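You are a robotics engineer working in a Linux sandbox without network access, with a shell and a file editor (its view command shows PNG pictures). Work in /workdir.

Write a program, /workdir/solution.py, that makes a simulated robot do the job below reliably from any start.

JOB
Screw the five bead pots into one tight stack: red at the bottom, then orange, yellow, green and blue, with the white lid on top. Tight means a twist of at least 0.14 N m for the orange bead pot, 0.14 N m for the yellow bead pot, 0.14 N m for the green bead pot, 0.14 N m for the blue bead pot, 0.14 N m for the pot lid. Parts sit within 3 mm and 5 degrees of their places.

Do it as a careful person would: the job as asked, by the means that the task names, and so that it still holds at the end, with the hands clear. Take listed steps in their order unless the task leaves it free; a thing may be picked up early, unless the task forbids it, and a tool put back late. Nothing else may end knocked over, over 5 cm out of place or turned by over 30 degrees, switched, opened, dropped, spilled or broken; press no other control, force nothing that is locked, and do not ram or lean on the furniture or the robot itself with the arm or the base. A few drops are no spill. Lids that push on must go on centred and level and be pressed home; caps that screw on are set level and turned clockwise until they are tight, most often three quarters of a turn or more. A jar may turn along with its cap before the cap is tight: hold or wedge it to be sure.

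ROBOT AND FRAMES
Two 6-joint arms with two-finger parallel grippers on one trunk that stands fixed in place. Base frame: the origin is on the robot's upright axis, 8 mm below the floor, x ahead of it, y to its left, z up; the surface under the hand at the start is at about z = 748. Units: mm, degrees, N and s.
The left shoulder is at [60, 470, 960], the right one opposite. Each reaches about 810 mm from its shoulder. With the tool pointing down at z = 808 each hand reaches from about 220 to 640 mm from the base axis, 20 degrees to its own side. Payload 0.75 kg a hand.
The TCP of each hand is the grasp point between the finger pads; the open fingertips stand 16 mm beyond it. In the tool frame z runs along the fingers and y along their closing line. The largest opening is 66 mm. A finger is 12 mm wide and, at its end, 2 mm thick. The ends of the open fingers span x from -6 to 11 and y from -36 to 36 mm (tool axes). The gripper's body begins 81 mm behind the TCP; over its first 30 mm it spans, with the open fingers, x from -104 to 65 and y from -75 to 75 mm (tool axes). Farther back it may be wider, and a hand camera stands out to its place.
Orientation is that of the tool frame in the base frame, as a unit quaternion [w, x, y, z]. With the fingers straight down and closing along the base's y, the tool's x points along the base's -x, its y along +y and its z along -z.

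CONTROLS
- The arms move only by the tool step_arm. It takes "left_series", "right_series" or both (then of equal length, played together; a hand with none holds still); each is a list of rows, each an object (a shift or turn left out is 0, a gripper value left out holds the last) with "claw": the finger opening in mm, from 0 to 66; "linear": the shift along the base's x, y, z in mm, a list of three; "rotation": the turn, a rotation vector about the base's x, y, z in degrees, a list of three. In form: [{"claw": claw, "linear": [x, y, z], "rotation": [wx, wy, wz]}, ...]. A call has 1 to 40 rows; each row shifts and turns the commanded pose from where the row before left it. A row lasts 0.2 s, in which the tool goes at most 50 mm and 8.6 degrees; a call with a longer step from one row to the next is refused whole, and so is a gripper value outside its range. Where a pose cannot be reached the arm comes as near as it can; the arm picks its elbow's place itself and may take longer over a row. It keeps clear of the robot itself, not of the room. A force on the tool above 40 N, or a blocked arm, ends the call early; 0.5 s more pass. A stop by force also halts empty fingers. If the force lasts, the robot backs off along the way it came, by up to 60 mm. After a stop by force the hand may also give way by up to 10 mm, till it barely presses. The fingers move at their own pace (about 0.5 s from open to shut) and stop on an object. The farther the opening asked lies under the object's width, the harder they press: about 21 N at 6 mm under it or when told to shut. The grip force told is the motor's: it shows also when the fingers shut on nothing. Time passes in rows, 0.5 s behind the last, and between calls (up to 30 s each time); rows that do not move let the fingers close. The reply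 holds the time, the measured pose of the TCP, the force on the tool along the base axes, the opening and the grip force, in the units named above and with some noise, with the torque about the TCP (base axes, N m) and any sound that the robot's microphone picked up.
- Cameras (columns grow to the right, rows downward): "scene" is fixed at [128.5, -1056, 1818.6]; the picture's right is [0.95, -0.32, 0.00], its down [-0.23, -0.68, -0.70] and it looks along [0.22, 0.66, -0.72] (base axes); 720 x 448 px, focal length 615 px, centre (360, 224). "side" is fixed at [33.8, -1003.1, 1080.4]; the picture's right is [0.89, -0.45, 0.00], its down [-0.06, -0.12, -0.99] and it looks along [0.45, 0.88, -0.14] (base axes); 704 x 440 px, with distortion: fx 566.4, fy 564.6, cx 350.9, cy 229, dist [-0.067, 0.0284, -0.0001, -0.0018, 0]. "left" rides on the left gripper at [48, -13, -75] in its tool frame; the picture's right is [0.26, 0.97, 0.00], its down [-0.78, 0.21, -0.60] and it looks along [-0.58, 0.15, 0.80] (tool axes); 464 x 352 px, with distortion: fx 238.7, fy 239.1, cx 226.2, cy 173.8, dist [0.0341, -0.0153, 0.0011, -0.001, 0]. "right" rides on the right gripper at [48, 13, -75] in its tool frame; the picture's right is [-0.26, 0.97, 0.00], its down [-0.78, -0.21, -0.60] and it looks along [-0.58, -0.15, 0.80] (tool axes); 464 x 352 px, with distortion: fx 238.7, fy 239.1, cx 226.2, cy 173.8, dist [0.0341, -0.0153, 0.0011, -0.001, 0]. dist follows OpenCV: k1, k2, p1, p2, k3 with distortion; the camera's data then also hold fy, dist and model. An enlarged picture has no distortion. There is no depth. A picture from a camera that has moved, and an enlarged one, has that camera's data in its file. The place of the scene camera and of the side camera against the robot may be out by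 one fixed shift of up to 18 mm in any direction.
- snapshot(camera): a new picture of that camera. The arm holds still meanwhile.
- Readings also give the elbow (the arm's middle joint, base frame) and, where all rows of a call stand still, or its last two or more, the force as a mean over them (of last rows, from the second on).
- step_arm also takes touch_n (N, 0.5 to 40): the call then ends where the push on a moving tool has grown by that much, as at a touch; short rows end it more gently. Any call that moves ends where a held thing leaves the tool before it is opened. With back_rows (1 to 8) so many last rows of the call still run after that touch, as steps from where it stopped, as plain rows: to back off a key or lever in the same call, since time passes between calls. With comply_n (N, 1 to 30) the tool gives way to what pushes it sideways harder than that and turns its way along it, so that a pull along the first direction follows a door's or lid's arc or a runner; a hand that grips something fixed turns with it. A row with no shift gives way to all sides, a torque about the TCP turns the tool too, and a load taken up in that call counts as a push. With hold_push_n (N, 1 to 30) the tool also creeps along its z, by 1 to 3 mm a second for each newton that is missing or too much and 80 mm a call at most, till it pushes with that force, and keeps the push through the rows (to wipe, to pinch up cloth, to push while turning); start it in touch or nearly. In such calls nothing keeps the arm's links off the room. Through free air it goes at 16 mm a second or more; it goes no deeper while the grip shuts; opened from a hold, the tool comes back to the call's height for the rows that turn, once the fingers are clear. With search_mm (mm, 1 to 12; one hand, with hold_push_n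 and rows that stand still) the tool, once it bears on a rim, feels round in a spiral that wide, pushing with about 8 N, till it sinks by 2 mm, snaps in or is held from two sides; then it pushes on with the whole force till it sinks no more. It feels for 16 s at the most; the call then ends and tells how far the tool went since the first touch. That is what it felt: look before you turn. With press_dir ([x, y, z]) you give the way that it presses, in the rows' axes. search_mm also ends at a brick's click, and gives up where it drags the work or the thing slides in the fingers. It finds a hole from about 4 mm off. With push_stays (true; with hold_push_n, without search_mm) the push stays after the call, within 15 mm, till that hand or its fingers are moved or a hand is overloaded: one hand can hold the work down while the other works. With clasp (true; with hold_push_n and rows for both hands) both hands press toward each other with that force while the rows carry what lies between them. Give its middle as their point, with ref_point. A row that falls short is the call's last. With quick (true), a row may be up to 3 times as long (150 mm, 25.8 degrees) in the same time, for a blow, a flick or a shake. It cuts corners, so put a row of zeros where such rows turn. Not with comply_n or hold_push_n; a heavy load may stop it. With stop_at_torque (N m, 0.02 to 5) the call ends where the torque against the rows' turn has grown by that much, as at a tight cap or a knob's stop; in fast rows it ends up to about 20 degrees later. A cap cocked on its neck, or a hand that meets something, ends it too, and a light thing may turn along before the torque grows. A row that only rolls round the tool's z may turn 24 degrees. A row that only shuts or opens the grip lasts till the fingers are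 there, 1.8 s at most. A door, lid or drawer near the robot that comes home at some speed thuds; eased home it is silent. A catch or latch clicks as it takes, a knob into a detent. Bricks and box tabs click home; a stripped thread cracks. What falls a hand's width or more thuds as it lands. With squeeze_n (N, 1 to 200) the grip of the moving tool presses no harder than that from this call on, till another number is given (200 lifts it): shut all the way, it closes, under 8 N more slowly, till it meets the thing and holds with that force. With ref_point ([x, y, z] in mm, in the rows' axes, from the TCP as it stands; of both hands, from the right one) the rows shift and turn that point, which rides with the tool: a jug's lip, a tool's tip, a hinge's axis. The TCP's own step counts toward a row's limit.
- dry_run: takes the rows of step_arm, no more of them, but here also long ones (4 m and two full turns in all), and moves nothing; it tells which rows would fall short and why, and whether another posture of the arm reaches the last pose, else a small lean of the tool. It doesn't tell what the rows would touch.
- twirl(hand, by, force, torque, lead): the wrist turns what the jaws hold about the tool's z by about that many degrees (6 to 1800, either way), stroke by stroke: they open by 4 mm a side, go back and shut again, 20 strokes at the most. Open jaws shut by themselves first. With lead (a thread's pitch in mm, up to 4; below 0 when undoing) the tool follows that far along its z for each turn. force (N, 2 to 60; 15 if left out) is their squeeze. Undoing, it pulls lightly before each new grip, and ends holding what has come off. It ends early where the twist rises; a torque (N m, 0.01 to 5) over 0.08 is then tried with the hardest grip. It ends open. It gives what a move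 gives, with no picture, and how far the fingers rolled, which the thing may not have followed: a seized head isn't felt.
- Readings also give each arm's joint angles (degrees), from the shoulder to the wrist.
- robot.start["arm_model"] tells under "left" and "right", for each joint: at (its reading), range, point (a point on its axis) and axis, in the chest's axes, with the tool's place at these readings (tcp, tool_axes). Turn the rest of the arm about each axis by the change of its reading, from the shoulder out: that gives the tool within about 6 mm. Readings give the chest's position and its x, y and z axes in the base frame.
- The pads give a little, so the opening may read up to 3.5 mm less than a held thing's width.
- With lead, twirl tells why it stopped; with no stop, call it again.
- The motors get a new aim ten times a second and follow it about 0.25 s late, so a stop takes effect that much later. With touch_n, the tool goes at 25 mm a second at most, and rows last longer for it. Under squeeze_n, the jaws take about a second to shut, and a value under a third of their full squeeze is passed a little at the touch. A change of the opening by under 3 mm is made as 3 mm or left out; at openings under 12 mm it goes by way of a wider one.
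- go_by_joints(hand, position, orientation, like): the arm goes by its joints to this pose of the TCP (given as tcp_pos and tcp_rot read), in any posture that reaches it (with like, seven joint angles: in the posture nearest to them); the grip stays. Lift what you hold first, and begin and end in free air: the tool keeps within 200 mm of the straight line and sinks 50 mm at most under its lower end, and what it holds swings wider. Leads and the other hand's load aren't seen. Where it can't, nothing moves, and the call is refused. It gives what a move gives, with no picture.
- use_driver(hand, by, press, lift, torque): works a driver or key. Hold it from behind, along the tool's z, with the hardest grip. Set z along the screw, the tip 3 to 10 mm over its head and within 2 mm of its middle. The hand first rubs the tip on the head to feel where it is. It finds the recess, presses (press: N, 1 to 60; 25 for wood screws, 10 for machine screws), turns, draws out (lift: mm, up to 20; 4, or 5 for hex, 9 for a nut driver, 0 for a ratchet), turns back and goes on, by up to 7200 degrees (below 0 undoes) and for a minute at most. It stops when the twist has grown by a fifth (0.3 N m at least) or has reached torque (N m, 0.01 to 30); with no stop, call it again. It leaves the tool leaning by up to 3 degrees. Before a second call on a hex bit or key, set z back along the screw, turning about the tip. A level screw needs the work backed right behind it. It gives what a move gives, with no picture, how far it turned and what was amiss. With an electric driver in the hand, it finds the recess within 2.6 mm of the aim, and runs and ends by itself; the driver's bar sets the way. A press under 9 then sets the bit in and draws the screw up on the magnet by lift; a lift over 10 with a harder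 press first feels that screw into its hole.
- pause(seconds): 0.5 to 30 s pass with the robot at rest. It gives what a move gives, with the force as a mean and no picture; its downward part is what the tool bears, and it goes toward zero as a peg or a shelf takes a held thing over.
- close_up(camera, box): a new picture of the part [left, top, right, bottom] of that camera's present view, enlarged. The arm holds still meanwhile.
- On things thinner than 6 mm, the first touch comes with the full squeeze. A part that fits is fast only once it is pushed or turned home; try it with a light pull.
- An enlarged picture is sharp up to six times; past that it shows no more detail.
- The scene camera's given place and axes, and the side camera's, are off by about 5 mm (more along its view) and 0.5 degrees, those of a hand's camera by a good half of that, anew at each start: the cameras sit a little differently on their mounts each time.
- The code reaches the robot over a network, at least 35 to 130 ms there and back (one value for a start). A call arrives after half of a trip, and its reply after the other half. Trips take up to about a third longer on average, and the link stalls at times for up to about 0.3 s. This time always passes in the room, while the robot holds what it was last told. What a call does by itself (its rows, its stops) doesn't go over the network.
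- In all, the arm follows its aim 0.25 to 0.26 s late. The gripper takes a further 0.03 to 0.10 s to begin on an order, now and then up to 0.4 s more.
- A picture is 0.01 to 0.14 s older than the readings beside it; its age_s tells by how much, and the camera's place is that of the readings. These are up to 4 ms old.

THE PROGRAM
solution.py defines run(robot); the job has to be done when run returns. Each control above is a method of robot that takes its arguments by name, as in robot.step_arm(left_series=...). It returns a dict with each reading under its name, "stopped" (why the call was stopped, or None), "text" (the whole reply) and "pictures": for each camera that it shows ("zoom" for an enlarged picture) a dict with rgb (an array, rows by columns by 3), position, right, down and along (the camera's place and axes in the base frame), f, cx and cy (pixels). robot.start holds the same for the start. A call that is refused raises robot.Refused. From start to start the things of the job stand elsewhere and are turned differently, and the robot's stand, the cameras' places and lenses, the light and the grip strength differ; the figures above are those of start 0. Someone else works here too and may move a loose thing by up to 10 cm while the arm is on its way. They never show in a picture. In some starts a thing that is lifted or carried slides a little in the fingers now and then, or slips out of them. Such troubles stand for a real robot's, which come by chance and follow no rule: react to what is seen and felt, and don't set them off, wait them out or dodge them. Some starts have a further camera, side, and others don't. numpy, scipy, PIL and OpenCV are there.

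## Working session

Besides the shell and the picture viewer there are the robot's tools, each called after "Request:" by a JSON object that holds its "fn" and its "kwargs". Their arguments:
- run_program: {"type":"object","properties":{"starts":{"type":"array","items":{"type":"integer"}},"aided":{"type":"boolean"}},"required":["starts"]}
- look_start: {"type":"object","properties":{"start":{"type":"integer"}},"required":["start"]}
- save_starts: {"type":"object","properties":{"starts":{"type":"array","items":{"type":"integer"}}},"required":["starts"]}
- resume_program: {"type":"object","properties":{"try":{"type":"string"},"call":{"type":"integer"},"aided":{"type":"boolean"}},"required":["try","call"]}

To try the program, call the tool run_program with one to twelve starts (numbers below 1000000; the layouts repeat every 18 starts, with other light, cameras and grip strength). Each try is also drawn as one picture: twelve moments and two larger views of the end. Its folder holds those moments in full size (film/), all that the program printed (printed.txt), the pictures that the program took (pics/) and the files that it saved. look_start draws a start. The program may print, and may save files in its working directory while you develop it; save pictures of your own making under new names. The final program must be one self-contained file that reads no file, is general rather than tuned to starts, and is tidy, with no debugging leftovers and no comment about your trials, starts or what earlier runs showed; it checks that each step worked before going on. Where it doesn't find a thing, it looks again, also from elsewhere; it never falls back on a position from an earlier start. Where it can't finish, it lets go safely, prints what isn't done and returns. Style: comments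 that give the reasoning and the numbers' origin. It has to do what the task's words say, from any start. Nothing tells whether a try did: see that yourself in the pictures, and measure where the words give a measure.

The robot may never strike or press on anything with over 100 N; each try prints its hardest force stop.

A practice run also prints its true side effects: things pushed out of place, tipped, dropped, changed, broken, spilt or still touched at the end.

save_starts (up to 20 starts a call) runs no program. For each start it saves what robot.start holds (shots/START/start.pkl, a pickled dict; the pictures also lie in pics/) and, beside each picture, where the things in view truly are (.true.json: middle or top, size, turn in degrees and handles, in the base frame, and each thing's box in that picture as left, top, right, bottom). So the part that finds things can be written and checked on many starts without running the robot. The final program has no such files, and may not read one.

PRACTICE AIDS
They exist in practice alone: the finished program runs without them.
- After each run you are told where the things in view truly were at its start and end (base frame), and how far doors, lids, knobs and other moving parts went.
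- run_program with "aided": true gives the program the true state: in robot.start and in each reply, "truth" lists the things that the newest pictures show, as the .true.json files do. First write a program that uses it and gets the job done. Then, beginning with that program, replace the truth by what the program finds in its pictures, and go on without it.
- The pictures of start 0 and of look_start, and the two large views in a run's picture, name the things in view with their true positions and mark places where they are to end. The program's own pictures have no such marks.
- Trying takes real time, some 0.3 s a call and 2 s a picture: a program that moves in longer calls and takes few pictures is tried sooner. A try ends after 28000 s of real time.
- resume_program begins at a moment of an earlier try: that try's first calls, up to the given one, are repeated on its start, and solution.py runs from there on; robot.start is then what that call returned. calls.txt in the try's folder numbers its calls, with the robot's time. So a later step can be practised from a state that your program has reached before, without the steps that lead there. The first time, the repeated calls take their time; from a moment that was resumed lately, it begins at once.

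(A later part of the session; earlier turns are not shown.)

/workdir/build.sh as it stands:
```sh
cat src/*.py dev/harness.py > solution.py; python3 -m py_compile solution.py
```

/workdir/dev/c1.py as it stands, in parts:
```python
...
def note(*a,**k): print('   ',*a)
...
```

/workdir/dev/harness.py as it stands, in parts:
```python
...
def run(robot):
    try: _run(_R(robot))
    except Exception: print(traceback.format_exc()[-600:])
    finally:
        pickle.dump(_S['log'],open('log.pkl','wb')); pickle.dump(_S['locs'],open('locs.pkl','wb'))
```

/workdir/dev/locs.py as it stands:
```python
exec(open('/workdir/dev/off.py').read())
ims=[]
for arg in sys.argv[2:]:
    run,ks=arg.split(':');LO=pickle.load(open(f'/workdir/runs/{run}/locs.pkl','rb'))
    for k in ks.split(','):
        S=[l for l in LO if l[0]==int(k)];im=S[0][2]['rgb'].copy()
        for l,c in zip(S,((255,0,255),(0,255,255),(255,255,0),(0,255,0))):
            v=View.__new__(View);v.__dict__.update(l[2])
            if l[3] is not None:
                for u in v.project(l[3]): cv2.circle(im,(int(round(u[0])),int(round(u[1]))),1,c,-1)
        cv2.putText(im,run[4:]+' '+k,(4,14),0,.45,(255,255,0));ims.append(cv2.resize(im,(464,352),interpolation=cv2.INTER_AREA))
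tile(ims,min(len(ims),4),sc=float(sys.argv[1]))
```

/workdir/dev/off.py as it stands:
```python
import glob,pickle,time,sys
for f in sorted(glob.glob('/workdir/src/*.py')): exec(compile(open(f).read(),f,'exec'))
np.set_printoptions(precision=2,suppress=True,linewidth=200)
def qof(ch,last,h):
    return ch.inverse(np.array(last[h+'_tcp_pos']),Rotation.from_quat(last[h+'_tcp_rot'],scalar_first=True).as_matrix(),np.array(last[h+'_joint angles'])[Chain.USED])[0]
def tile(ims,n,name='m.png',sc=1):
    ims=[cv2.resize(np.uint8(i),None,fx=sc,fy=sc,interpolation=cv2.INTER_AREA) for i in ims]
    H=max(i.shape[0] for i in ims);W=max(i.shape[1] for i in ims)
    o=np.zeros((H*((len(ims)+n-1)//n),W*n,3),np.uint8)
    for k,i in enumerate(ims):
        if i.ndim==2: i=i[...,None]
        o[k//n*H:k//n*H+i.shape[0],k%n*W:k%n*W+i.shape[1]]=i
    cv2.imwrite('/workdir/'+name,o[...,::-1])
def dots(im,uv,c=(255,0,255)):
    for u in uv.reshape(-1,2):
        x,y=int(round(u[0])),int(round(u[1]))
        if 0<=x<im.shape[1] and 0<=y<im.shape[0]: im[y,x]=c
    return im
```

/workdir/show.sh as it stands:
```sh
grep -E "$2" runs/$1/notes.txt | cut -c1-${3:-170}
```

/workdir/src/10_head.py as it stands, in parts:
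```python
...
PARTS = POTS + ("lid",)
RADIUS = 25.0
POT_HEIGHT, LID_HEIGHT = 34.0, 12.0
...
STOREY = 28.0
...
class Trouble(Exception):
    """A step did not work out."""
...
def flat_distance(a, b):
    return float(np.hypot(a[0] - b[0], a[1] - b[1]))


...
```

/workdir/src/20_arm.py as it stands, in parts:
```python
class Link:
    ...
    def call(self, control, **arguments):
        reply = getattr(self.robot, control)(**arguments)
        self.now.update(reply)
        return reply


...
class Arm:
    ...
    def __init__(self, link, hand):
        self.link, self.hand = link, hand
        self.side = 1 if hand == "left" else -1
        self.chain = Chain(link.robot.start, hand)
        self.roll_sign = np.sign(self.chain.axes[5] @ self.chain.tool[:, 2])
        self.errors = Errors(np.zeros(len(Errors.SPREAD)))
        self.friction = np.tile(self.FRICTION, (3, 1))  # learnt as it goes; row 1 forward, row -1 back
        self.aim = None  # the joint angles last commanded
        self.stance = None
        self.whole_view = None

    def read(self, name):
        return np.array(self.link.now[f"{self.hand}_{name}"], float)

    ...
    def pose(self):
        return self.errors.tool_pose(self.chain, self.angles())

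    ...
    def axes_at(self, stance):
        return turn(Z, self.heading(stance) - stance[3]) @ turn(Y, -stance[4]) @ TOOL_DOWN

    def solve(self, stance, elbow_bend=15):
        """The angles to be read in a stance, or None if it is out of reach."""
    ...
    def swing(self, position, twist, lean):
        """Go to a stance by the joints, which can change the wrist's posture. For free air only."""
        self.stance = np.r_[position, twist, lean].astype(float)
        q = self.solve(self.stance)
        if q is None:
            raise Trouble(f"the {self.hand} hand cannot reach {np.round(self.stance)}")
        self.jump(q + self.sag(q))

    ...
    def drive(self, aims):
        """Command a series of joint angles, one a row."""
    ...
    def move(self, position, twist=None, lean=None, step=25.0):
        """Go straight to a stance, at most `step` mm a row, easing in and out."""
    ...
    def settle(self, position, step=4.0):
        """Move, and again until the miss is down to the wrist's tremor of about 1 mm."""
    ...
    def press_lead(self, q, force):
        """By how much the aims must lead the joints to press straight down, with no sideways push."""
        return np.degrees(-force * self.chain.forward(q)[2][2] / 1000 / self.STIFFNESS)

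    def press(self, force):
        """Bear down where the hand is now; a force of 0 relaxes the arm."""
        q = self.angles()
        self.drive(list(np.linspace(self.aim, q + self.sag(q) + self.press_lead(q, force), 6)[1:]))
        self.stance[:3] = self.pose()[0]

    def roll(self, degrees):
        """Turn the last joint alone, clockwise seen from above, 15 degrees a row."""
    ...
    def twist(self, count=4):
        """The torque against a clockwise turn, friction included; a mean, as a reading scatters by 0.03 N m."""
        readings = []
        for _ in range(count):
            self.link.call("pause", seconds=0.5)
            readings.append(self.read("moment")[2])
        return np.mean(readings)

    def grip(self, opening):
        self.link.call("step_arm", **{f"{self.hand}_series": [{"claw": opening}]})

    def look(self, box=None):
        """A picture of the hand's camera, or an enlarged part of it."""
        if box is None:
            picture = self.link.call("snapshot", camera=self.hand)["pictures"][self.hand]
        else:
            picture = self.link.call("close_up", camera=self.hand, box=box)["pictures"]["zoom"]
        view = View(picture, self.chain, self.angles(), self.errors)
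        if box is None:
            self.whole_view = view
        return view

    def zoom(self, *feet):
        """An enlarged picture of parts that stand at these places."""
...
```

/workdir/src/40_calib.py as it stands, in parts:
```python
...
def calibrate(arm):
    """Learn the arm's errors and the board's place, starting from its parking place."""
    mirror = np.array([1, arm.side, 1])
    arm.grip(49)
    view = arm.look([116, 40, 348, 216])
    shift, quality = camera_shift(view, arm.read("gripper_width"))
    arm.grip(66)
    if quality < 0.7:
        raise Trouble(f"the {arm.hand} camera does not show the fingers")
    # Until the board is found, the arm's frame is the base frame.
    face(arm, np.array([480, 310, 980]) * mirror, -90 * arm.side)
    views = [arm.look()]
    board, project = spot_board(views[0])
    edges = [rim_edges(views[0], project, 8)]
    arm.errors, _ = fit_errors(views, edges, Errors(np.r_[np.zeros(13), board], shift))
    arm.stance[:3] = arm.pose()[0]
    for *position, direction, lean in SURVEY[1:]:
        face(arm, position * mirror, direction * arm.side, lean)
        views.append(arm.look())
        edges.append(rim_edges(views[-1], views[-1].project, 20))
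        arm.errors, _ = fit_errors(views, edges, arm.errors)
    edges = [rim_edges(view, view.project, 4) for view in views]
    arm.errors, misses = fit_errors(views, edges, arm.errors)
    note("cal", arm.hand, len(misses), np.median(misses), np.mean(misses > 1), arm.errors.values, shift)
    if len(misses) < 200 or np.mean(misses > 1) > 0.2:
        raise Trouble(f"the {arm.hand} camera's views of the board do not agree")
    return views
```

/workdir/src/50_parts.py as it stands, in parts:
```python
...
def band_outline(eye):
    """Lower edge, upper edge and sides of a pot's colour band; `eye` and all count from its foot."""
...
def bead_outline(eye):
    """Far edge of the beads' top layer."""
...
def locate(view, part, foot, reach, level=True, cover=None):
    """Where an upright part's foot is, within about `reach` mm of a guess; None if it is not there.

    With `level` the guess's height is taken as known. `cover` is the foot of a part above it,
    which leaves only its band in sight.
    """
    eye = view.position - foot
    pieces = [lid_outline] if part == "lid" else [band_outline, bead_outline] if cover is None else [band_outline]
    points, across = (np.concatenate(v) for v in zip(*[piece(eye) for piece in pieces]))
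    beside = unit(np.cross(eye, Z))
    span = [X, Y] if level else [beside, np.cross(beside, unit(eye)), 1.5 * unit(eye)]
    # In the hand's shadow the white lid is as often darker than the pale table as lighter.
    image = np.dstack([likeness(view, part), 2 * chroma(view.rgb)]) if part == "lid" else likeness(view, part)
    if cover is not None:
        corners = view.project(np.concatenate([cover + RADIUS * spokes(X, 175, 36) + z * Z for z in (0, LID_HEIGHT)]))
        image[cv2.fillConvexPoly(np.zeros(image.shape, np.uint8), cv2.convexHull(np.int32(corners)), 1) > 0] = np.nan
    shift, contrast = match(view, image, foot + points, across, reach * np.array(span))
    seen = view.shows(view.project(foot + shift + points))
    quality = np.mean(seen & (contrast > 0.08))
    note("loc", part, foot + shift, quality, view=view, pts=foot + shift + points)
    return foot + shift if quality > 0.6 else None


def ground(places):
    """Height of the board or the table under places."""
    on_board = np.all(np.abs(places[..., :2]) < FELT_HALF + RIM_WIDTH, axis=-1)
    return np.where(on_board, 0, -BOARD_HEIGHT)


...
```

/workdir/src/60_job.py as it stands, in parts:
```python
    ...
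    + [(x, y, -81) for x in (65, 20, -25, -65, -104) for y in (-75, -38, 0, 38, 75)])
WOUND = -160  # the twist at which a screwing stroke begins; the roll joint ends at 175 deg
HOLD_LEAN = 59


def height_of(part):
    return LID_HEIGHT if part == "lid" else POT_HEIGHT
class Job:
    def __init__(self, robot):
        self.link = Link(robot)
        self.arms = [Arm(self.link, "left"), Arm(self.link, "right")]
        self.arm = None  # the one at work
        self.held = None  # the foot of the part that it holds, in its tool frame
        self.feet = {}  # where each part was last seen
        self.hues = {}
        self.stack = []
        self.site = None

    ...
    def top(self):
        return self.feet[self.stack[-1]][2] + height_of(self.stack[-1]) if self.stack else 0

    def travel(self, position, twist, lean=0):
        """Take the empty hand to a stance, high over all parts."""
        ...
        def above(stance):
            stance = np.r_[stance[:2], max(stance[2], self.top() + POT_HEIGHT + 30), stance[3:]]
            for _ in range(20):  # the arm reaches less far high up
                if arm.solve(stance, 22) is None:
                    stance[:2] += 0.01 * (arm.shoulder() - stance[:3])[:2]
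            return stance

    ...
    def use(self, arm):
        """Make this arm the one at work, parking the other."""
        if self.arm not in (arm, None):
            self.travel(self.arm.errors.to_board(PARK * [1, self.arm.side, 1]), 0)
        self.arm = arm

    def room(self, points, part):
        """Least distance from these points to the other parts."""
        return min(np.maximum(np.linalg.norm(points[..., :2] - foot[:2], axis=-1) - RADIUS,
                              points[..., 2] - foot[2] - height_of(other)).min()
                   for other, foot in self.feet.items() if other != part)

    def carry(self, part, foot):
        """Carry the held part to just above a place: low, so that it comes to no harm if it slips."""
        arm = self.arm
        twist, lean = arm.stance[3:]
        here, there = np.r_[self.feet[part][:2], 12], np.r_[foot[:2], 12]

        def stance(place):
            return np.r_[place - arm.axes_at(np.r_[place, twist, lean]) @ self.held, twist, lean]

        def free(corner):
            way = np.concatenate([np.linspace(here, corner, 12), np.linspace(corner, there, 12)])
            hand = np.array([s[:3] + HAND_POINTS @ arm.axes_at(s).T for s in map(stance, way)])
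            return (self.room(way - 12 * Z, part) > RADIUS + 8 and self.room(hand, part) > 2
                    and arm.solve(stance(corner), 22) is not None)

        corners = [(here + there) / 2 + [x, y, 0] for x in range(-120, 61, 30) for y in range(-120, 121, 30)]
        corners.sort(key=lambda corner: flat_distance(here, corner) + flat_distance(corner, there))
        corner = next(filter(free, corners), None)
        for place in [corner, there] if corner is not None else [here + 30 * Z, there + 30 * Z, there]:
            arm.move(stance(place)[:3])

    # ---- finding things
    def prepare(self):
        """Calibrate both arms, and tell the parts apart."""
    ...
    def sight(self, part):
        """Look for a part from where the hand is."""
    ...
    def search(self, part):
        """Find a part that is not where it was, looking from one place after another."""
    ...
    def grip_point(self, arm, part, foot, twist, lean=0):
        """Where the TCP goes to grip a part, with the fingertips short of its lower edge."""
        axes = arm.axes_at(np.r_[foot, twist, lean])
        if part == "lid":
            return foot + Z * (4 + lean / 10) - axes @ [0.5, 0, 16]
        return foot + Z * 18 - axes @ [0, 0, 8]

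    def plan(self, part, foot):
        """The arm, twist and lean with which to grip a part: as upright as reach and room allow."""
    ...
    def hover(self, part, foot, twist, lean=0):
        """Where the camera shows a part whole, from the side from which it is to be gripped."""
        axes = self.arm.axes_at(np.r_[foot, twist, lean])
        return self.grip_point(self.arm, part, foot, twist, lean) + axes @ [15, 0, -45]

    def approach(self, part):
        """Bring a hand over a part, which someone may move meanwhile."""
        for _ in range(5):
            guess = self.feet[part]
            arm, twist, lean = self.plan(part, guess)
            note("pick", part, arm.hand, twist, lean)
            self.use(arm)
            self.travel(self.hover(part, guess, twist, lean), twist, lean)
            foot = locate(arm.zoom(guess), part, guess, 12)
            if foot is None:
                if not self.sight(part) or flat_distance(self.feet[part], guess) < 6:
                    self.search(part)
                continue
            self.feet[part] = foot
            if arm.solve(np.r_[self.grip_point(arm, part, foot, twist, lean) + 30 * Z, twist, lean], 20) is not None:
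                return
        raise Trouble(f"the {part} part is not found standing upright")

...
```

```bash
cd /workdir && python3 - <<'E'
def sub(f,a,b,n=1):
    s=open(f).read(); assert a in s,(f,a); open(f,'w').write(s.replace(a,b,n))
sub('src/50_parts.py',"if quality > 0.6 else None","if quality > (0.6 if cover is None else 0.5) else None")
f='src/20_arm.py'
sub(f,"        self.whole_view = None\n","        self.whole_view = None\n        self.idle = 0  # the torque that the last joint's friction alone shows\n")
sub(f,'''        self.stance[:3] = self.pose()[0]

    def roll''','''        if force > 20:  # this near the force stop, go by the reading
            self.drive([self.aim + self.press_lead(q, np.clip(force - self.read("ft_force")[2], -10, 10))])
        self.stance[:3] = self.pose()[0]

    def roll''')
sub(f,'''"""The torque against a clockwise turn, friction included; a mean, as a reading scatters by 0.03 N m."""''','''"""The torque after a clockwise turn, less friction; a mean, as a reading scatters by 0.03 N m."""''')
sub(f,"return np.mean(readings)","return np.mean(readings) - self.idle")
sub('src/40_calib.py',"    arm.grip(49)\n","    arm.roll(20)\n    arm.idle += arm.twist(16)\n    note('idle', arm.idle)\n    arm.grip(49)\n")
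s=open('src/60_job.py').read()
head=s[:s.index("    def approach(self, part):")]
head=head.replace("        self.feet = {}","        self.refuge = None  # where that part can be stood in case of trouble\n        self.feet = {}",1)
head=head.replace("WOUND = -160  # the twist at which a screwing stroke begins; the roll joint ends at 175 deg","STROKE = 160  # a screwing stroke runs from minus to plus this twist; the roll joint ends at 175 deg")
tail='''    def on_stack(self, foot):
        return bool(self.stack) and flat_distance(foot, self.feet["red"]) < RADIUS

    def approach(self, part):
        """Bring a hand over a part, which someone may move meanwhile."""
        for _ in range(5):
            guess = self.feet[part]
            arm, twist, lean = self.plan(part, guess)
            note("pick", part, arm.hand, twist, lean)
            self.use(arm)
            self.travel(self.hover(part, guess, twist, lean), twist, lean)
            foot = locate(arm.zoom(guess), part, guess, 12, level=not self.on_stack(guess))
            if foot is None:
                if not self.sight(part) or flat_distance(self.feet[part], guess) < 6:
                    self.search(part)
                continue
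            self.feet[part] = foot
            if arm.solve(np.r_[self.grip_point(arm, part, foot, twist, lean) + 30 * Z, twist, lean], 20) is not None:
                return
        raise Trouble(f"the {part} part is not found standing upright")

    def take(self, part):
        """Grip the part that the hand is over."""
        arm, foot = self.arm, self.feet[part]
        point = self.grip_point(arm, part, foot, *arm.stance[3:])
        axes = arm.axes_at(np.r_[point, arm.stance[3:]])
        arm.move(point - 32 * axes[:, 2])
        arm.move(point - 5 * axes[:, 2], step=8)
        arm.settle(point)
        arm.grip(0)
        self.held, self.refuge = (foot - point) @ axes, foot
        self.check_held(part)

    def held_foot(self):
        tcp, axes = self.arm.pose()
        return tcp + axes @ self.held

    def check_held(self, part, *others):
        """See how the part sits in the fingers; it may have slid down. The view also shows `others`."""
        view = self.arm.zoom(self.held_foot(), *others)
        foot = locate(view, part, self.held_foot() - 3 * Z, 7, level=False)
        if foot is None or not self.arm.holds():
            raise Trouble(f"the {part} part is not in the fingers")
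        self.feet[part], self.held = foot, (foot - view.tcp) @ view.tool
        note("held", part, self.held, self.arm.read("gripper_width"), self.arm.read("gripper_force"))
        return view

    def let_go(self):
        arm = self.arm
        arm.press(0)
        arm.grip(66)
        self.held = None
        arm.move(arm.stance[:3] - 45 * arm.axes_at(arm.stance)[:, 2], step=10)

    def set_down(self, part):
        """Stand the held part on its refuge, unless it is down already, and let go."""
        arm = self.arm
        point = self.refuge - arm.axes_at(np.r_[self.refuge, arm.stance[3:]]) @ self.held
        if arm.stance[2] > point[2] + 2:
            arm.move(np.r_[point[:2], arm.stance[2]])
            arm.move(point + 4 * Z, step=10)
            arm.move(point - 1.5 * Z, step=1.5)
        self.feet[part] = self.refuge
        self.let_go()

    def free_place(self, part):
        """The nearest free place on the felt where the hand at work can grip from straight above."""
        places = [np.array([x, y, 0.0]) for x in range(-70, 71, 20) for y in range(-240, 241, 20)]
        for place in sorted(places, key=lambda place: flat_distance(place, self.feet[part])):
            if (self.room(place, part) > 60 and flat_distance(place, self.site) > 170
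                    and self.arm.solve(np.r_[place + 70 * Z, 0, 0], 45) is not None):
                return place
        raise Trouble("there is no free place on the board")

    # ---- screwing

    def found_stack(self):
        """Stand the held red pot on the site."""
        self.carry("red", self.site)
        self.set_down("red")
        foot = locate(self.arm.zoom(self.site), "red", self.site, 12)
        if foot is None:
            raise Trouble("the red pot is not where it was put")
        self.feet["red"] = foot

    def stack_seen(self, foot):
        """Note that the stack's axis runs through this place."""
        for storey, pot in enumerate(self.stack):
            self.feet[pot] = np.r_[foot[:2], ground(foot) + storey * STOREY]

    def bring(self, part):
        """Raise the held part from beside the stack, look at the stack, and go over it."""
        arm, below = self.arm, self.stack[-1]
        arm.roll(-STROKE - arm.stance[3])
        axes = arm.axes_at(np.r_[self.feet[below], -STROKE, 0])
        # 3 mm toward the camera's side, so that the held part does not hide the band below.
        over = (POT_HEIGHT + 15) * Z - axes @ self.held + 3 * axes[:, 0]
        arm.move(np.r_[arm.stance[:2], self.feet[below][2] + over[2]])
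        arm.move(self.feet[below] + over + axes @ [8, 70 * arm.side, 0])
        foot = locate(arm.zoom(self.feet[below]), below, self.feet[below], 12, level=False)
        if foot is None:
            raise Trouble("the stack is not where it was")
        note("SIDE", part, foot - self.feet[below])
        self.stack_seen(foot)
        arm.move(self.feet[below] + over)
        self.refuge = self.feet[below] + POT_HEIGHT * Z

    def start_thread(self, part):
        """Set the held part on the stack. The thread catches within 2 mm and then centres it."""
        arm, below = self.arm, self.stack[-1]
        for _ in range(9):
            view = self.check_held(part, self.feet[below])
            seat = locate(view, below, self.feet[below], 5, cover=self.feet[part])
            note("SEAT", part, None if seat is None else seat - self.feet[below], None if seat is None else self.feet[part] - seat, truth=[part, below])
            if seat is not None:
                self.stack_seen(seat)
            if self.feet[part][2] < self.top() + 5:
                if seat is not None and flat_distance(self.feet[part], seat) < 1.5:
                    return
                arm.press(0)
                arm.move(arm.stance[:3] + 6 * Z, step=2)
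            point = self.feet[below] + POT_HEIGHT * Z - arm.axes_at(arm.stance) @ self.held
            arm.settle(point + 4 * Z)
            arm.move(point - 2.5 * Z, step=1)
            arm.press(LIGHT_PRESS)
        raise Trouble(f"the {part} part's thread does not catch")

    def release(self, part):
        """Let go of the part on top and look at it from above."""
        guess = self.held_foot()
        self.let_go()
        view = self.arm.zoom(guess, guess - STOREY * Z)
        foot = locate(view, part, guess + 2 * Z, 7, level=False)
        if foot is None:
            raise Trouble(f"the {part} part is not on the stack")
        self.feet[part] = foot
        self.stack_seen(foot)
        below = self.stack[-1]
        seat = locate(view, below, self.feet[below], 5, cover=foot)
        note("MEASURE", part, None if seat is None else foot - seat, truth=[part, below, "red"])

    def regrip(self, part):
        """Let go, wind the wrist back, and grip the part on top afresh."""
        self.release(part)
        self.arm.roll(-STROKE - self.arm.stance[3])
        self.take(part)

    def tighten(self, part, wanted, leeway):
        """Turn in small steps until the twist reaches `wanted`, but at most `leeway` degrees past
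        the thread's end and not past the stroke's. Gives the twist reached."""
        arm, twist = self.arm, arm_twist_0
        while arm.stance[3] < STROKE - 2 and leeway > 0 and twist < wanted:
            step = min(12 if twist < SEATED else 5, STROKE - arm.stance[3])
            arm.roll(step)
            twist = arm.twist()
            if twist > wanted:
                twist = arm.twist(10)
            leeway -= step * (twist > SEATED)
            note("roll", arm.stance[3], twist, arm.pose()[0], arm.read("ft_force"), truth=[part, "red"])
        return twist

    def screw(self, part):
        arm = self.arm
        arm.press(LIGHT_PRESS)
        arm.roll(STROKE - arm.stance[3])
        for stroke in range(3):
            self.regrip(part)
            arm.press(LIGHT_PRESS)
            arm.roll(200)
            if part == "lid":
                return self.finish()
            arm.press(HARD_PRESS)
            twist = self.tighten(part, 0.2, 45)
            note("TIGHT", part, twist)
            if twist > SEATED:
                return self.release(part)
        raise Trouble(f"the {part} part does not get tight")

    def finish(self):
        self.regrip("lid")
        helper = next(arm for arm in self.arms if arm is not self.arm)
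        foot = self.feet["red"].copy()
        axes = helper.axes_at(np.r_[foot, 0, HOLD_LEAN])
        ahead = np.cross(axes[:, 1], Z)
        offset = 16 * Z - axes @ [3.5, 0, 9]
        helper.swing(foot + offset - 150 * ahead + 100 * Z, 0, HOLD_LEAN)
        helper.move(foot + offset - 45 * ahead + 15 * Z)
        for gap in (20, 0):
            view = helper.zoom(foot, foot + STOREY * Z)
            foot = locate(view, "red", foot, 6, level=False, cover=foot + STOREY * Z)
            note("HOLD", foot - self.feet["red"], helper.read("ft_force"))
            helper.settle(foot + offset - gap * ahead + 0.2 * gap * Z)
        helper.grip(0)
        helper.look(); self.link.call("snapshot", camera="scene")
        note("holding", helper.read("gripper_width"), helper.read("ft_force"), truth=["lid", "red"])
        self.arm.press(3)
        tight = self.tighten("lid", 0.9, 999)
        helper.press(0)
        helper.grip(66)
        helper.move(foot + offset - 45 * ahead + 15 * Z, step=8)
        helper.move(foot + offset - 150 * ahead + 100 * Z)
        self.release("lid")

    def add(self, part):
        """One attempt to put a part in its place. It may end with the part merely moved to a handier spot."""
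        self.approach(part)
        self.take(part)
        if part == "red":
            self.found_stack()
        else:
            if not self.on_stack(self.feet[part]):
                leaning = self.arm.stance[4] > 0
                self.carry(part, self.free_place(part) if leaning else self.feet["red"] + 165 * self.arm.side * Y)
                if leaning or self.held[2] > (14 if part == "lid" else 32):
                    return self.set_down(part)
                self.bring(part)
            self.start_thread(part)
            self.screw(part)
        self.stack.append(part)

    def recover(self, part):
        """After trouble, get the hand empty and clear, and note where to look for the part."""
        if self.held is None:
            return
        if self.arm.holds():
            return self.set_down(part)
        foot = self.held_foot()
        self.feet[part] = np.r_[foot[:2], self.top() if self.on_stack(foot) else ground(foot)]
        note("LOST", part, foot)
        self.let_go()

    def work(self):
        self.prepare()
        for part in PARTS:
            for _ in range(8):
                try:
                    self.add(part)
                except Trouble as trouble:
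                    print(trouble)
                    note("TROUBLE", trouble)
                    self.recover(part)
                if part in self.stack:
                    break
            else:
                raise Trouble("gave up")
        self.use(None)


def hue_gap(a, b):
    return abs((a - b + 180) % 360 - 180)


def run(robot):
    Job(robot).work()
'''.replace("arm_twist_0","0")
s=head+tail
s=s.replace("HOLD_LEAN = 59\n","HOLD_LEAN = 59\nLIGHT_PRESS, HARD_PRESS = 12, 28\nSEATED = 0.08\n")
s=s.replace('''        for place in [corner, there] if corner is not None else [here + 30 * Z, there + 30 * Z, there]:
            arm.move(stance(place)[:3])
''','''        arm.move(stance(here)[:3], step=5)
        for place in [corner, there] if corner is not None else [here + 30 * Z, there + 30 * Z, there]:
            arm.move(stance(place)[:3])
        self.refuge = foot
        self.check_held(part)
''')
open('src/60_job.py','w').write(s)
sub('src/20_arm.py','''    def look(self, box=None):''','''    def holds(self):
        """Whether the fingers have stopped on something as wide as a part."""
        return abs(self.read("gripper_width") - 2 * RADIUS) < 8

    def look(self, box=None):''')
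E
sh build.sh
```

```text
(no output)
```

Request:
{"fn": "run_program", "kwargs": {"starts": [0,1], "aided": true}}

```text
start 0: the program ran to its end; ended at 659 s after 450 calls; force stops 0; side effects: none; picture: runs/023_start0/film.png
truly, at the start (base frame, mm): red bead pot middle [514.0, 17.0, 773.0], turned -90.0 degrees; orange bead pot middle [553.0, -184.0, 773.0], turned -90.0 degrees; yellow bead pot middle [484.0, 137.0, 773.0], turned -90.0 degrees; green bead pot middle [484.0, -103.0, 773.0], turned -90.0 degrees; blue bead pot middle [555.0, 216.0, 773.0], turned -90.0 degrees; pot lid middle [574.0, -59.0, 762.0], turned -90.0 degrees; brass rod middle [425.0, -868.0, 815.0], turned -91.0 degrees; brass rod middle [424.0, -916.0, 815.0], turned -91.0 degrees; slate foot middle [312.0, -914.0, 769.0], turned -91.0 degrees; rod block middle [424.0, -916.0, 765.0], turned -91.0 degrees; sun catcher board middle [312.0, -914.0, 752.0], turned -91.0 degrees; brass rod middle [424.0, -964.0, 815.0], turned -91.0 degrees; bead pot board middle [514.0, 17.0, 752.0], turned -90.0 degrees
truly, at the end (base frame, mm): red bead pot middle [328.0, 9.0, 765.0], turned -105.0 degrees; orange bead pot middle [320.0, -41.0, 765.0], turned 19.0 degrees; yellow bead pot middle [484.0, 137.0, 773.0], turned -90.0 degrees; green bead pot middle [484.0, -103.0, 773.0], turned -90.0 degrees; blue bead pot middle [555.0, 216.0, 773.0], turned -90.0 degrees; pot lid middle [574.0, -59.0, 762.0], turned -90.0 degrees; bead pot board middle [514.0, 17.0, 752.0], turned -90.0 degrees
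the stack is not where it was
the stack is not where it was
the stack is not where it was
the stack is not where it was
the stack is not where it was
the stack is not where it was
#445 !! ['stopped in row 11 (right hand): the held thing left the tool; the commanded pose is now th']
the right arm: stopped in row 11 (right hand): the held thing left the tool; the commanded pose is now the measured one
Traceback (most recent call last):
  File "solution.py", line 1107, in run
    try: _run(_R(robot))
         ~~~~^^^^^^^^^^^
  File "solution.py", line 1079, in run
    Job(robot).work()
    ~~~~~~~~~~~~~~~^^
  File "solution.py", line 1070, in work
    raise Trouble("gave up")
<run_path>.Trouble: gave up

start 1: the program ran to its end; ended at 660 s after 448 calls; force stops 0; side effects: none; picture: runs/023_start1/film.png
truly, at the start (base frame, mm): red bead pot middle [509.0, 25.0, 767.0], turned -88.0 degrees; orange bead pot middle [557.0, -173.0, 767.0], turned -88.0 degrees; yellow bead pot middle [475.0, 144.0, 767.0], turned -88.0 degrees; green bead pot middle [484.0, -96.0, 767.0], turned -88.0 degrees; blue bead pot middle [542.0, 226.0, 767.0], turned -88.0 degrees; pot lid middle [572.0, -48.0, 756.0], turned -88.0 degrees; bead pot board middle [509.0, 25.0, 746.0], turned -88.0 degrees
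truly, at the end (base frame, mm): red bead pot middle [360.0, -34.0, 759.0], turned -46.0 degrees; orange bead pot middle [338.0, -105.0, 759.0], turned -23.0 degrees; yellow bead pot middle [475.0, 144.0, 767.0], turned -88.0 degrees; green bead pot middle [484.0, -96.0, 767.0], turned -88.0 degrees; blue bead pot middle [542.0, 226.0, 767.0], turned -88.0 degrees; pot lid middle [572.0, -48.0, 756.0], turned -88.0 degrees; bead pot board middle [509.0, 25.0, 746.0], turned -88.0 degrees
the stack is not where it was
the stack is not where it was
the stack is not where it was
the stack is not where it was
the stack is not where it was
the stack is not where it was
#443 !! ['stopped in row 4 (right hand): the held thing left the tool; the commanded pose is now the']
#444 !! ['stopped (right hand): the held thing left the tool; the commanded pose is now the measured']
the right arm: stopped in row 4 (right hand): the held thing left the tool; the commanded pose is now the measured one
Traceback (most recent call last):
  File "solution.py", line 1107, in run
    try: _run(_R(robot))
         ~~~~^^^^^^^^^^^
  File "solution.py", line 1079, in run
    Job(robot).work()
    ~~~~~~~~~~~~~~~^^
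  File "solution.py", line 1070, in work
    raise Trouble("gave up")
<run_path>.Trouble: gave up
```

```bash
cd /workdir && sh show.sh 023_start0 '.' 110 | sed -n '1p;4p;12,26p'; echo; sh show.sh 023_start0 '.' 110 | tail -12; sh show.sh 023_start1 '.' 110 | tail -8; k=$(grep -B1 -m1 TROUBLE runs/023_start0/notes.txt | head -1 | sed 's/#\([0-9]*\).*/\1/'); k1=$(grep -B1 -m1 TROUBLE runs/023_start1/notes.txt | head -1 | sed 's/#\([0-9]*\).*/\1/'); python3 dev/locs.py 1 023_start0:$k 023_start1:$k1
```

```text
#19 idle 0.05
#66 idle 0.01
#118 held red [ 5.4 -0.1 24.5] 48.7 21.1
#129 loc red [-184.1  -12.8   -8. ] 0.92
#129 pick orange right 0 0
#138 loc orange [  39.6 -199.8    0. ] 0.92
#144 settle 0 [0.2 1.1 0.8] [-0.   0.1]
#146 loc orange [  38.1 -200.2    0.6] 0.94
#146 held orange [ 0.7 -0.3 26.5] 48.7 21.0
#153 loc orange [-183.6 -176.3   12.8] 0.92
#153 held orange [ 0.5 -0.4 26.8] 48.7 21.2
#159 loc red [-185.6   -7.5   -7. ] 0.59
#159 TROUBLE the stack is not where it was
#169 pick orange right 0 0
#176 loc orange [-184.6 -178.4   -8. ] 0.92
#190 settle 4 [-0.4  0.1  0.4] [-0.   0.1]
#192 loc orange [-185.1 -178.2   -7.7] 0.92

#399 held orange [-1.2 -0.2 26.3] 49.0 21.3
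#405 loc red [-185.6   -7.6   -7.6] 0.56
#405 TROUBLE the stack is not where it was
#415 pick orange right 0 0
#422 loc orange [-183.7 -177.3   -8. ] 0.92
#432 settle 2 [-0.5  0.4  0.5] [-0.   0.1]
#434 loc orange [-184.  -177.3   -7.6] 0.91
#434 held orange [ 0.8 -0.3 26.1] 48.7 21.1
#441 loc orange [-184.4 -177.7   10.6] 0.92
#441 held orange [ 0.8 -0.3 26.2] 48.7 20.8
#446 TROUBLE the right arm: stopped in row 11 (right hand): the held thing left the tool; the commanded pose i
#446 LOST orange [-211.   -25.9   39.5]
#420 loc orange [-174.8 -176.9   -8. ] 0.93
#432 settle 3 [-0.8  0.5  0.1] [-0.2  0.1]
#434 loc orange [-175.7 -176.8   -6.2] 0.91
#434 held orange [ 0.2 -0.1 24.4] 48.8 26.9
#441 loc orange [-175.9 -178.    11.8] 0.92
#441 held orange [ 0.1 -0.3 24.2] 48.8 27.5
#444 TROUBLE the right arm: stopped in row 4 (right hand): the held thing left the tool; the commanded pose is
#444 LOST orange [-175.1 -176.8   41.8]
```

View /workdir/m.png

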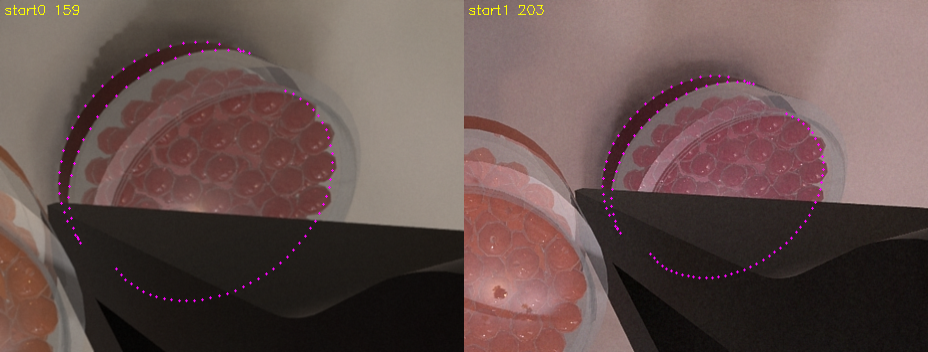

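```bash
cd /workdir && cat > dev/c2.py <<'E'
exec(open('/workdir/dev/off.py').read())
cam=np.array([48,13,-75.]);A=np.array([[-0.26,0.97,0],[-0.78,-0.21,-0.6],[-0.58,-0.15,0.8]]).T
for y in (60,70,80,-60,-70,-80):
    row=[]
    for x in (-10,0,10,15,20,25,30,40):
        fr=[]
        for dc in (-4,4):
            c=cam+[dc,0,0];s=np.sign(y)
            foot=np.array([x,y,74.]);R=np.diag([-1,1,-1.]) # tool->world
            eye=R@(c-foot);pts=np.concatenate([band_outline(eye)[0],bead_outline(eye)[0]])@R+foot
            a=np.array([8.99,s*27.3,14]);b=np.array([11.28,s*32.9,2]);n=np.cross(a-c,b-c);n*=np.sign(n[0])
            p=(pts-c)@A;uv=p[:,:2]/p[:,2:]*238+[226,174]
            fr.append(np.mean(((pts-c)@n>0)&(uv[:,1]>4)&(uv[:,0]>4)&(uv[:,0]<460)))
        row.append(min(fr))
    print(y,np.array(row))
E
python3 dev/c2.py
```

```text
60 [0.65 0.78 0.76 0.68 0.6  0.54 0.48 0.33]
70 [0.68 0.76 0.72 0.63 0.57 0.5  0.43 0.29]
80 [0.72 0.76 0.67 0.61 0.53 0.47 0.4  0.25]
-60 [0.54 0.7  0.86 1.   1.   1.   1.   0.8 ]
-70 [0.58 0.72 0.9  1.   1.   1.   1.   0.89]
-80 [0.6  0.75 1.   1.   1.   1.   1.   0.75]
```

```bash
cd /workdir && sed -i 's/axes @ \[8, 70 \* arm.side, 0\]/axes @ [-23, -65 * arm.side, 0]/' src/60_job.py && sed -i 's/print(traceback.format_exc()\[-600:\])/print(traceback.format_exc()[-350:])/' dev/harness.py && sh build.sh
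```

```text
(no output)
```

Request:
{"fn": "run_program", "kwargs": {"starts": [0,1], "aided": true}}

```text
start 0: the program ran to its end; ended at 1347 s after 1045 calls; force stops 0; side effects: none; picture: runs/024_start0/film.png
truly, at the start (base frame, mm): red bead pot middle [514.0, 17.0, 773.0], turned -90.0 degrees; orange bead pot middle [553.0, -184.0, 773.0], turned -90.0 degrees; yellow bead pot middle [484.0, 137.0, 773.0], turned -90.0 degrees; green bead pot middle [484.0, -103.0, 773.0], turned -90.0 degrees; blue bead pot middle [555.0, 216.0, 773.0], turned -90.0 degrees; pot lid middle [574.0, -59.0, 762.0], turned -90.0 degrees; brass rod middle [425.0, -868.0, 815.0], turned -91.0 degrees; brass rod middle [424.0, -916.0, 815.0], turned -91.0 degrees; slate foot middle [312.0, -914.0, 769.0], turned -91.0 degrees; rod block middle [424.0, -916.0, 765.0], turned -91.0 degrees; sun catcher board middle [312.0, -914.0, 752.0], turned -91.0 degrees; brass rod middle [424.0, -964.0, 815.0], turned -91.0 degrees; bead pot board middle [514.0, 17.0, 752.0], turned -90.0 degrees
truly, at the end (base frame, mm): red bead pot middle [330.0, 7.0, 765.0], turned 20.0 degrees; orange bead pot middle [330.0, 7.0, 793.0], turned 47.0 degrees; yellow bead pot middle [330.0, 7.0, 821.0], turned 37.0 degrees; green bead pot middle [330.0, 7.0, 849.0], turned 172.0 degrees; blue bead pot middle [330.0, 7.0, 878.0], turned 174.0 degrees; pot lid middle [333.0, -157.0, 754.0], turned -81.0 degrees; bead pot board middle [514.0, 17.0, 752.0], turned -90.0 degrees
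Traceback (most recent call last):
  File "solution.py", line 1107, in run
    try: _run(_R(robot))
         ~~~~^^^^^^^^^^^
  File "solution.py", line 1079, in run
    Job(robot).work()
    ~~~~~~~~~~~~~~~^^
  File "solution.py", line 1070, in work
    raise Trouble("gave up")
<run_path>.Trouble: gave up

start 1: the program ran to its end; ended at 1465 s after 1119 calls; force stops 0; side effects: none; picture: runs/024_start1/film.png
truly, at the start (base frame, mm): red bead pot middle [509.0, 25.0, 767.0], turned -88.0 degrees; orange bead pot middle [557.0, -173.0, 767.0], turned -88.0 degrees; yellow bead pot middle [475.0, 144.0, 767.0], turned -88.0 degrees; green bead pot middle [484.0, -96.0, 767.0], turned -88.0 degrees; blue bead pot middle [542.0, 226.0, 767.0], turned -88.0 degrees; pot lid middle [572.0, -48.0, 756.0], turned -88.0 degrees; bead pot board middle [509.0, 25.0, 746.0], turned -88.0 degrees
truly, at the end (base frame, mm): red bead pot middle [314.0, -9.0, 759.0], turned 97.0 degrees; orange bead pot middle [314.0, -9.0, 787.0], turned 131.0 degrees; yellow bead pot middle [314.0, -9.0, 815.0], turned 115.0 degrees; green bead pot middle [314.0, -9.0, 843.0], turned -172.0 degrees; blue bead pot middle [314.0, -9.0, 872.0], turned 171.0 degrees; pot lid middle [307.0, 158.0, 748.0], turned -101.0 degrees; bead pot board middle [509.0, 25.0, 746.0], turned -88.0 degrees
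the green part is not in the fingers
Traceback (most recent call last):
  File "solution.py", line 1107, in run
    try: _run(_R(robot))
         ~~~~^^^^^^^^^^^
  File "solution.py", line 1079, in run
    Job(robot).work()
    ~~~~~~~~~~~~~~~^^
  File "solution.py", line 1070, in work
    raise Trouble("gave up")
<run_path>.Trouble: gave up
```

```bash
cd /workdir && for s in 0 1; do sh show.sh 024_start$s 'idle|SIDE|SEAT|MEASURE|TIGHT|TROUBLE|LOST' 130; sh show.sh 024_start$s 'lid' 80 | head -22; done
```

```text
#19 idle 0.05
#66 idle 0.02
#169 SIDE orange [-1.3  5.1  2.4]
#172 SEAT orange [-0.4  0.2  0. ] [ 2.7  2.8 47.3] | ora 331 12 810 y101 t1 | red 329 9 765 y-100 t0
#188 SEAT orange [1.  0.7 0. ] [ 0.1  0.  34.9] | ora 330 10 797 y101 t0 | red 330 10 765 y-99 t0
#195 MEASURE orange [ 0.2 -0.2 32.2] | ora 331 4 795 y141 t0 | red 331 4 765 y-119 t0 | red 331 4 765 y-119 t0
#273 TIGHT orange 0.20
#278 MEASURE orange [ 0.1  0.  30.4] | ora 329 -1 793 y-116 t0 | red 329 -1 765 y-150 t0 | red 329 -1 765 y-150 t0
#312 SIDE yellow [ 0.9 -2.1  0.2]
#315 SEAT yellow [-0.6  0.5  0. ] [ 1.4 -3.5 44.3] | yel 330 -4 834 y47 t2 | ora 329 -1 793 y-116 t0
#335 SEAT yellow [ 0.6 -0.5  0. ] [ 0.1 -0.3 35.5] | yel 329 -1 826 y47 t0 | ora 330 -1 793 y-116 t0
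#342 MEASURE yellow [ 0.4  0.  32.4] | yel 327 0 823 y87 t0 | ora 327 0 793 y-123 t0 | red 327 0 765 y-157 t0
#424 TIGHT yellow 0.16
#429 MEASURE yellow [ 0.5  0.  30.9] | yel 333 9 821 y146 t0 | ora 333 9 793 y138 t0 | red 333 9 765 y111 t0
#502 SIDE green [-0.3  1.9  0.4]
#505 SEAT green None None | gre 335 12 860 y93 t1 | yel 333 9 821 y146 t0
#525 SEAT green [ 0.6 -0.4  0. ] [ 0.3  0.3 35. ] | gre 334 9 854 y93 t0 | yel 334 9 821 y146 t0
#532 MEASURE green [ 0.3  0.1 32.4] | gre 334 6 851 y133 t0 | yel 334 6 821 y138 t0 | red 334 6 765 y103 t0
#602 TIGHT green 0.15
#607 MEASURE green [ 0.   0.2 30.6] | gre 332 -5 849 y-120 t0 | yel 332 -5 821 y103 t0 | red 332 -5 765 y83 t0
#641 SIDE blue [ 0.5 -1.  -0.1]
#644 SEAT blue [-0.1  0.2  0. ] [ 0.4 -4.4 47.9] | blu 332 -9 895 y36 t1 | gre 332 -5 849 y-120 t0
#664 SEAT blue [0.3 0.6 0. ] [ 0.2 -0.5 35.7] | blu 332 -4 882 y37 t0 | gre 332 -4 850 y-121 t0
#671 MEASURE blue [ 0.6  0.1 32.1] | blu 330 -1 880 y77 t0 | gre 330 -1 849 y-125 t0 | red 330 -1 765 y78 t0
#743 TIGHT blue 0.15
#748 MEASURE blue [ 0.5  0.2 30.6] | blu 330 7 878 y174 t0 | gre 330 7 849 y172 t0 | red 330 7 765 y20 t0
#748 pick lid right 0 20
#758 loc lid [ 58.7 -75.    0. ] 1.00
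#768 loc lid [ 58.7 -74.8  -0.3] 0.99
#768 held lid [ 1.4 -0.3 22.8] 48.5 20.8
#775 loc lid [   8.9 -138.9   14.1] 0.99
#775 held lid [ 1.8 -0.1 22.4] 48.5 20.8
#785 pick lid right 0 0
#792 loc lid [   9.8 -140.1    0. ] 1.00
#806 loc lid [  10.5 -140.3    0.3] 1.00
#806 held lid [-0.4 -0.2 20.3] 48.7 20.3
#813 loc lid [-181.7 -173.1   13.3] 0.89
#813 held lid [-0.5 -0.3 20.6] 48.7 20.9
#823 pick lid right 0 0
#830 loc lid [-183.  -174.6   -8. ] 0.89
#846 loc lid [-183.6 -174.9   -7.3] 0.93
#846 held lid [ 0.9  0.  18.7] 48.7 21.2
#853 loc lid [-184.1 -176.2   11.7] 0.88
#853 held lid [ 0.9 -0.1 18.7] 48.7 21.1
#863 pick lid right 0 0
#870 loc lid [-182.6 -175.7   -8. ] 0.92
#884 loc lid [-184.2 -175.8   -7.5] 0.95
#884 held lid [ 0.8  0.2 18.9] 48.7 20.8
#19 idle 0.05
#66 idle 0.04
#157 SIDE orange [-0.5  1.8  2.4]
#160 SEAT orange [-0.4  0.   0. ] [ 1.5 -1.  47.7] | ora 333 4 804 y105 t1 | red 332 5 759 y-103 t0
#170 SEAT orange [0.6 0.6 0. ] [ 0.   0.  34.2] | ora 332 5 791 y105 t0 | red 333 5 759 y-102 t0
#177 MEASURE orange None | ora 331 0 789 y146 t0 | red 331 0 759 y-114 t0 | red 331 0 759 y-114 t0
#301 TIGHT orange 0.13
#306 MEASURE orange [ 0.2  0.2 30.4] | ora 328 -7 787 y-109 t0 | red 328 -7 759 y-144 t0 | red 328 -7 759 y-144 t0
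#340 SIDE yellow [ 1.2 -1.6 -0.6]
#343 SEAT yellow [-0.5  0.   0. ] [ 0.1 -2.2 47.4] | yel 328 -9 833 y49 t0 | ora 328 -7 787 y-109 t0
#349 SEAT yellow [0.6 0.2 0. ] [ 0.2 -0.2 34.4] | yel 329 -7 820 y50 t0 | ora 329 -7 787 y-109 t0
#356 MEASURE yellow [ 0.3  0.  31.6] | yel 325 -5 817 y90 t0 | ora 325 -5 787 y-119 t0 | red 325 -5 759 y-154 t0
#449 TIGHT yellow 0.18
#454 MEASURE yellow [ 0.2  0.1 29.7] | yel 324 -3 815 y-154 t0 | ora 324 -3 787 y-138 t0 | red 324 -3 759 y-172 t0
#480 TROUBLE the green part is not in the fingers
#524 SIDE green [-0.6  0.3  0.5]
#527 SEAT green [-0.5 -0.5  0. ] [ 1.2  0.8 46.3] | gre 325 -2 860 y93 t1 | yel 324 -3 815 y-154 t0
#535 SEAT green [ 0.7 -1.9  0. ] [ 0.1  0.4 34.7] | gre 324 -4 848 y94 t1 | yel 325 -5 815 y-154 t1
#542 MEASURE green [ 0.2  0.  31.6] | gre 324 -8 845 y134 t0 | yel 324 -8 815 y-162 t0 | red 324 -8 759 y179 t0
#638 TIGHT green 0.16
#643 MEASURE green [ 0.   0.1 30.1] | gre 323 -15 843 y-121 t0 | yel 323 -15 815 y164 t0 | red 323 -15 759 y146 t0
#681 SIDE blue [ 0.6 -0.5 -0.5]
#684 SEAT blue [-0.1  0.4  0. ] [-1.  -3.4 45.5] | blu 322 -18 887 y37 t1 | gre 323 -15 843 y-121 t0
#704 SEAT blue [-0.6  0.9  0. ] [ 0.1 -0.3 34. ] | blu 322 -14 876 y38 t0 | gre 323 -14 843 y-120 t0
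#711 MEASURE blue [ 0.3 -0.1 31.4] | blu 318 -11 874 y78 t0 | gre 318 -11 843 y-134 t0 | red 318 -11 759 y133 t0
#821 TIGHT blue 0.18
#826 MEASURE blue [ 0.4  0.  29.8] | blu 314 -9 872 y171 t0 | gre 314 -9 843 y-172 t0 | red 314 -9 759 y97 t0
#826 pick lid right 0 20
#836 loc lid [ 67.9 -65.9   0. ] 0.39
#837 sight lid [ 76. -17.   0.] 164.14
#837 pick lid left 0 30
#846 loc lid [ 76.1 -16.7   0. ] 0.92
#856 loc lid [ 76.9 -17.9  -0.4] 0.89
#856 held lid [ 3.7 -0.5 23.4] 48.8 27.4
#863 loc lid [-7.9 79.3 14. ] 0.82
#863 held lid [ 2.1  0.2 24.7] 48.8 27.5
#873 pick lid left 0 0
#880 loc lid [-13.2  81.3   0. ] 1.00
#890 loc lid [-13.1  80.2   0.2] 0.99
#890 held lid [ 0.4 -0.  20.7] 48.8 27.2
#897 loc lid [-194.6  136.4   14.8] 0.86
#897 held lid [ 0.5 -0.4 20.2] 48.8 27.4
#907 pick lid left 0 0
#914 loc lid [-194.7  137.    -8. ] 0.99
#930 loc lid [-195.7  137.2   -6.5] 0.95
#930 held lid [ 1.6 -0.3 18.8] 48.8 26.9
#937 loc lid [-195.9  137.9   12.7] 0.88
#937 held lid [ 2.7 -0.7 19. ] 48.8 27.1
#947 pick lid left 0 0
```

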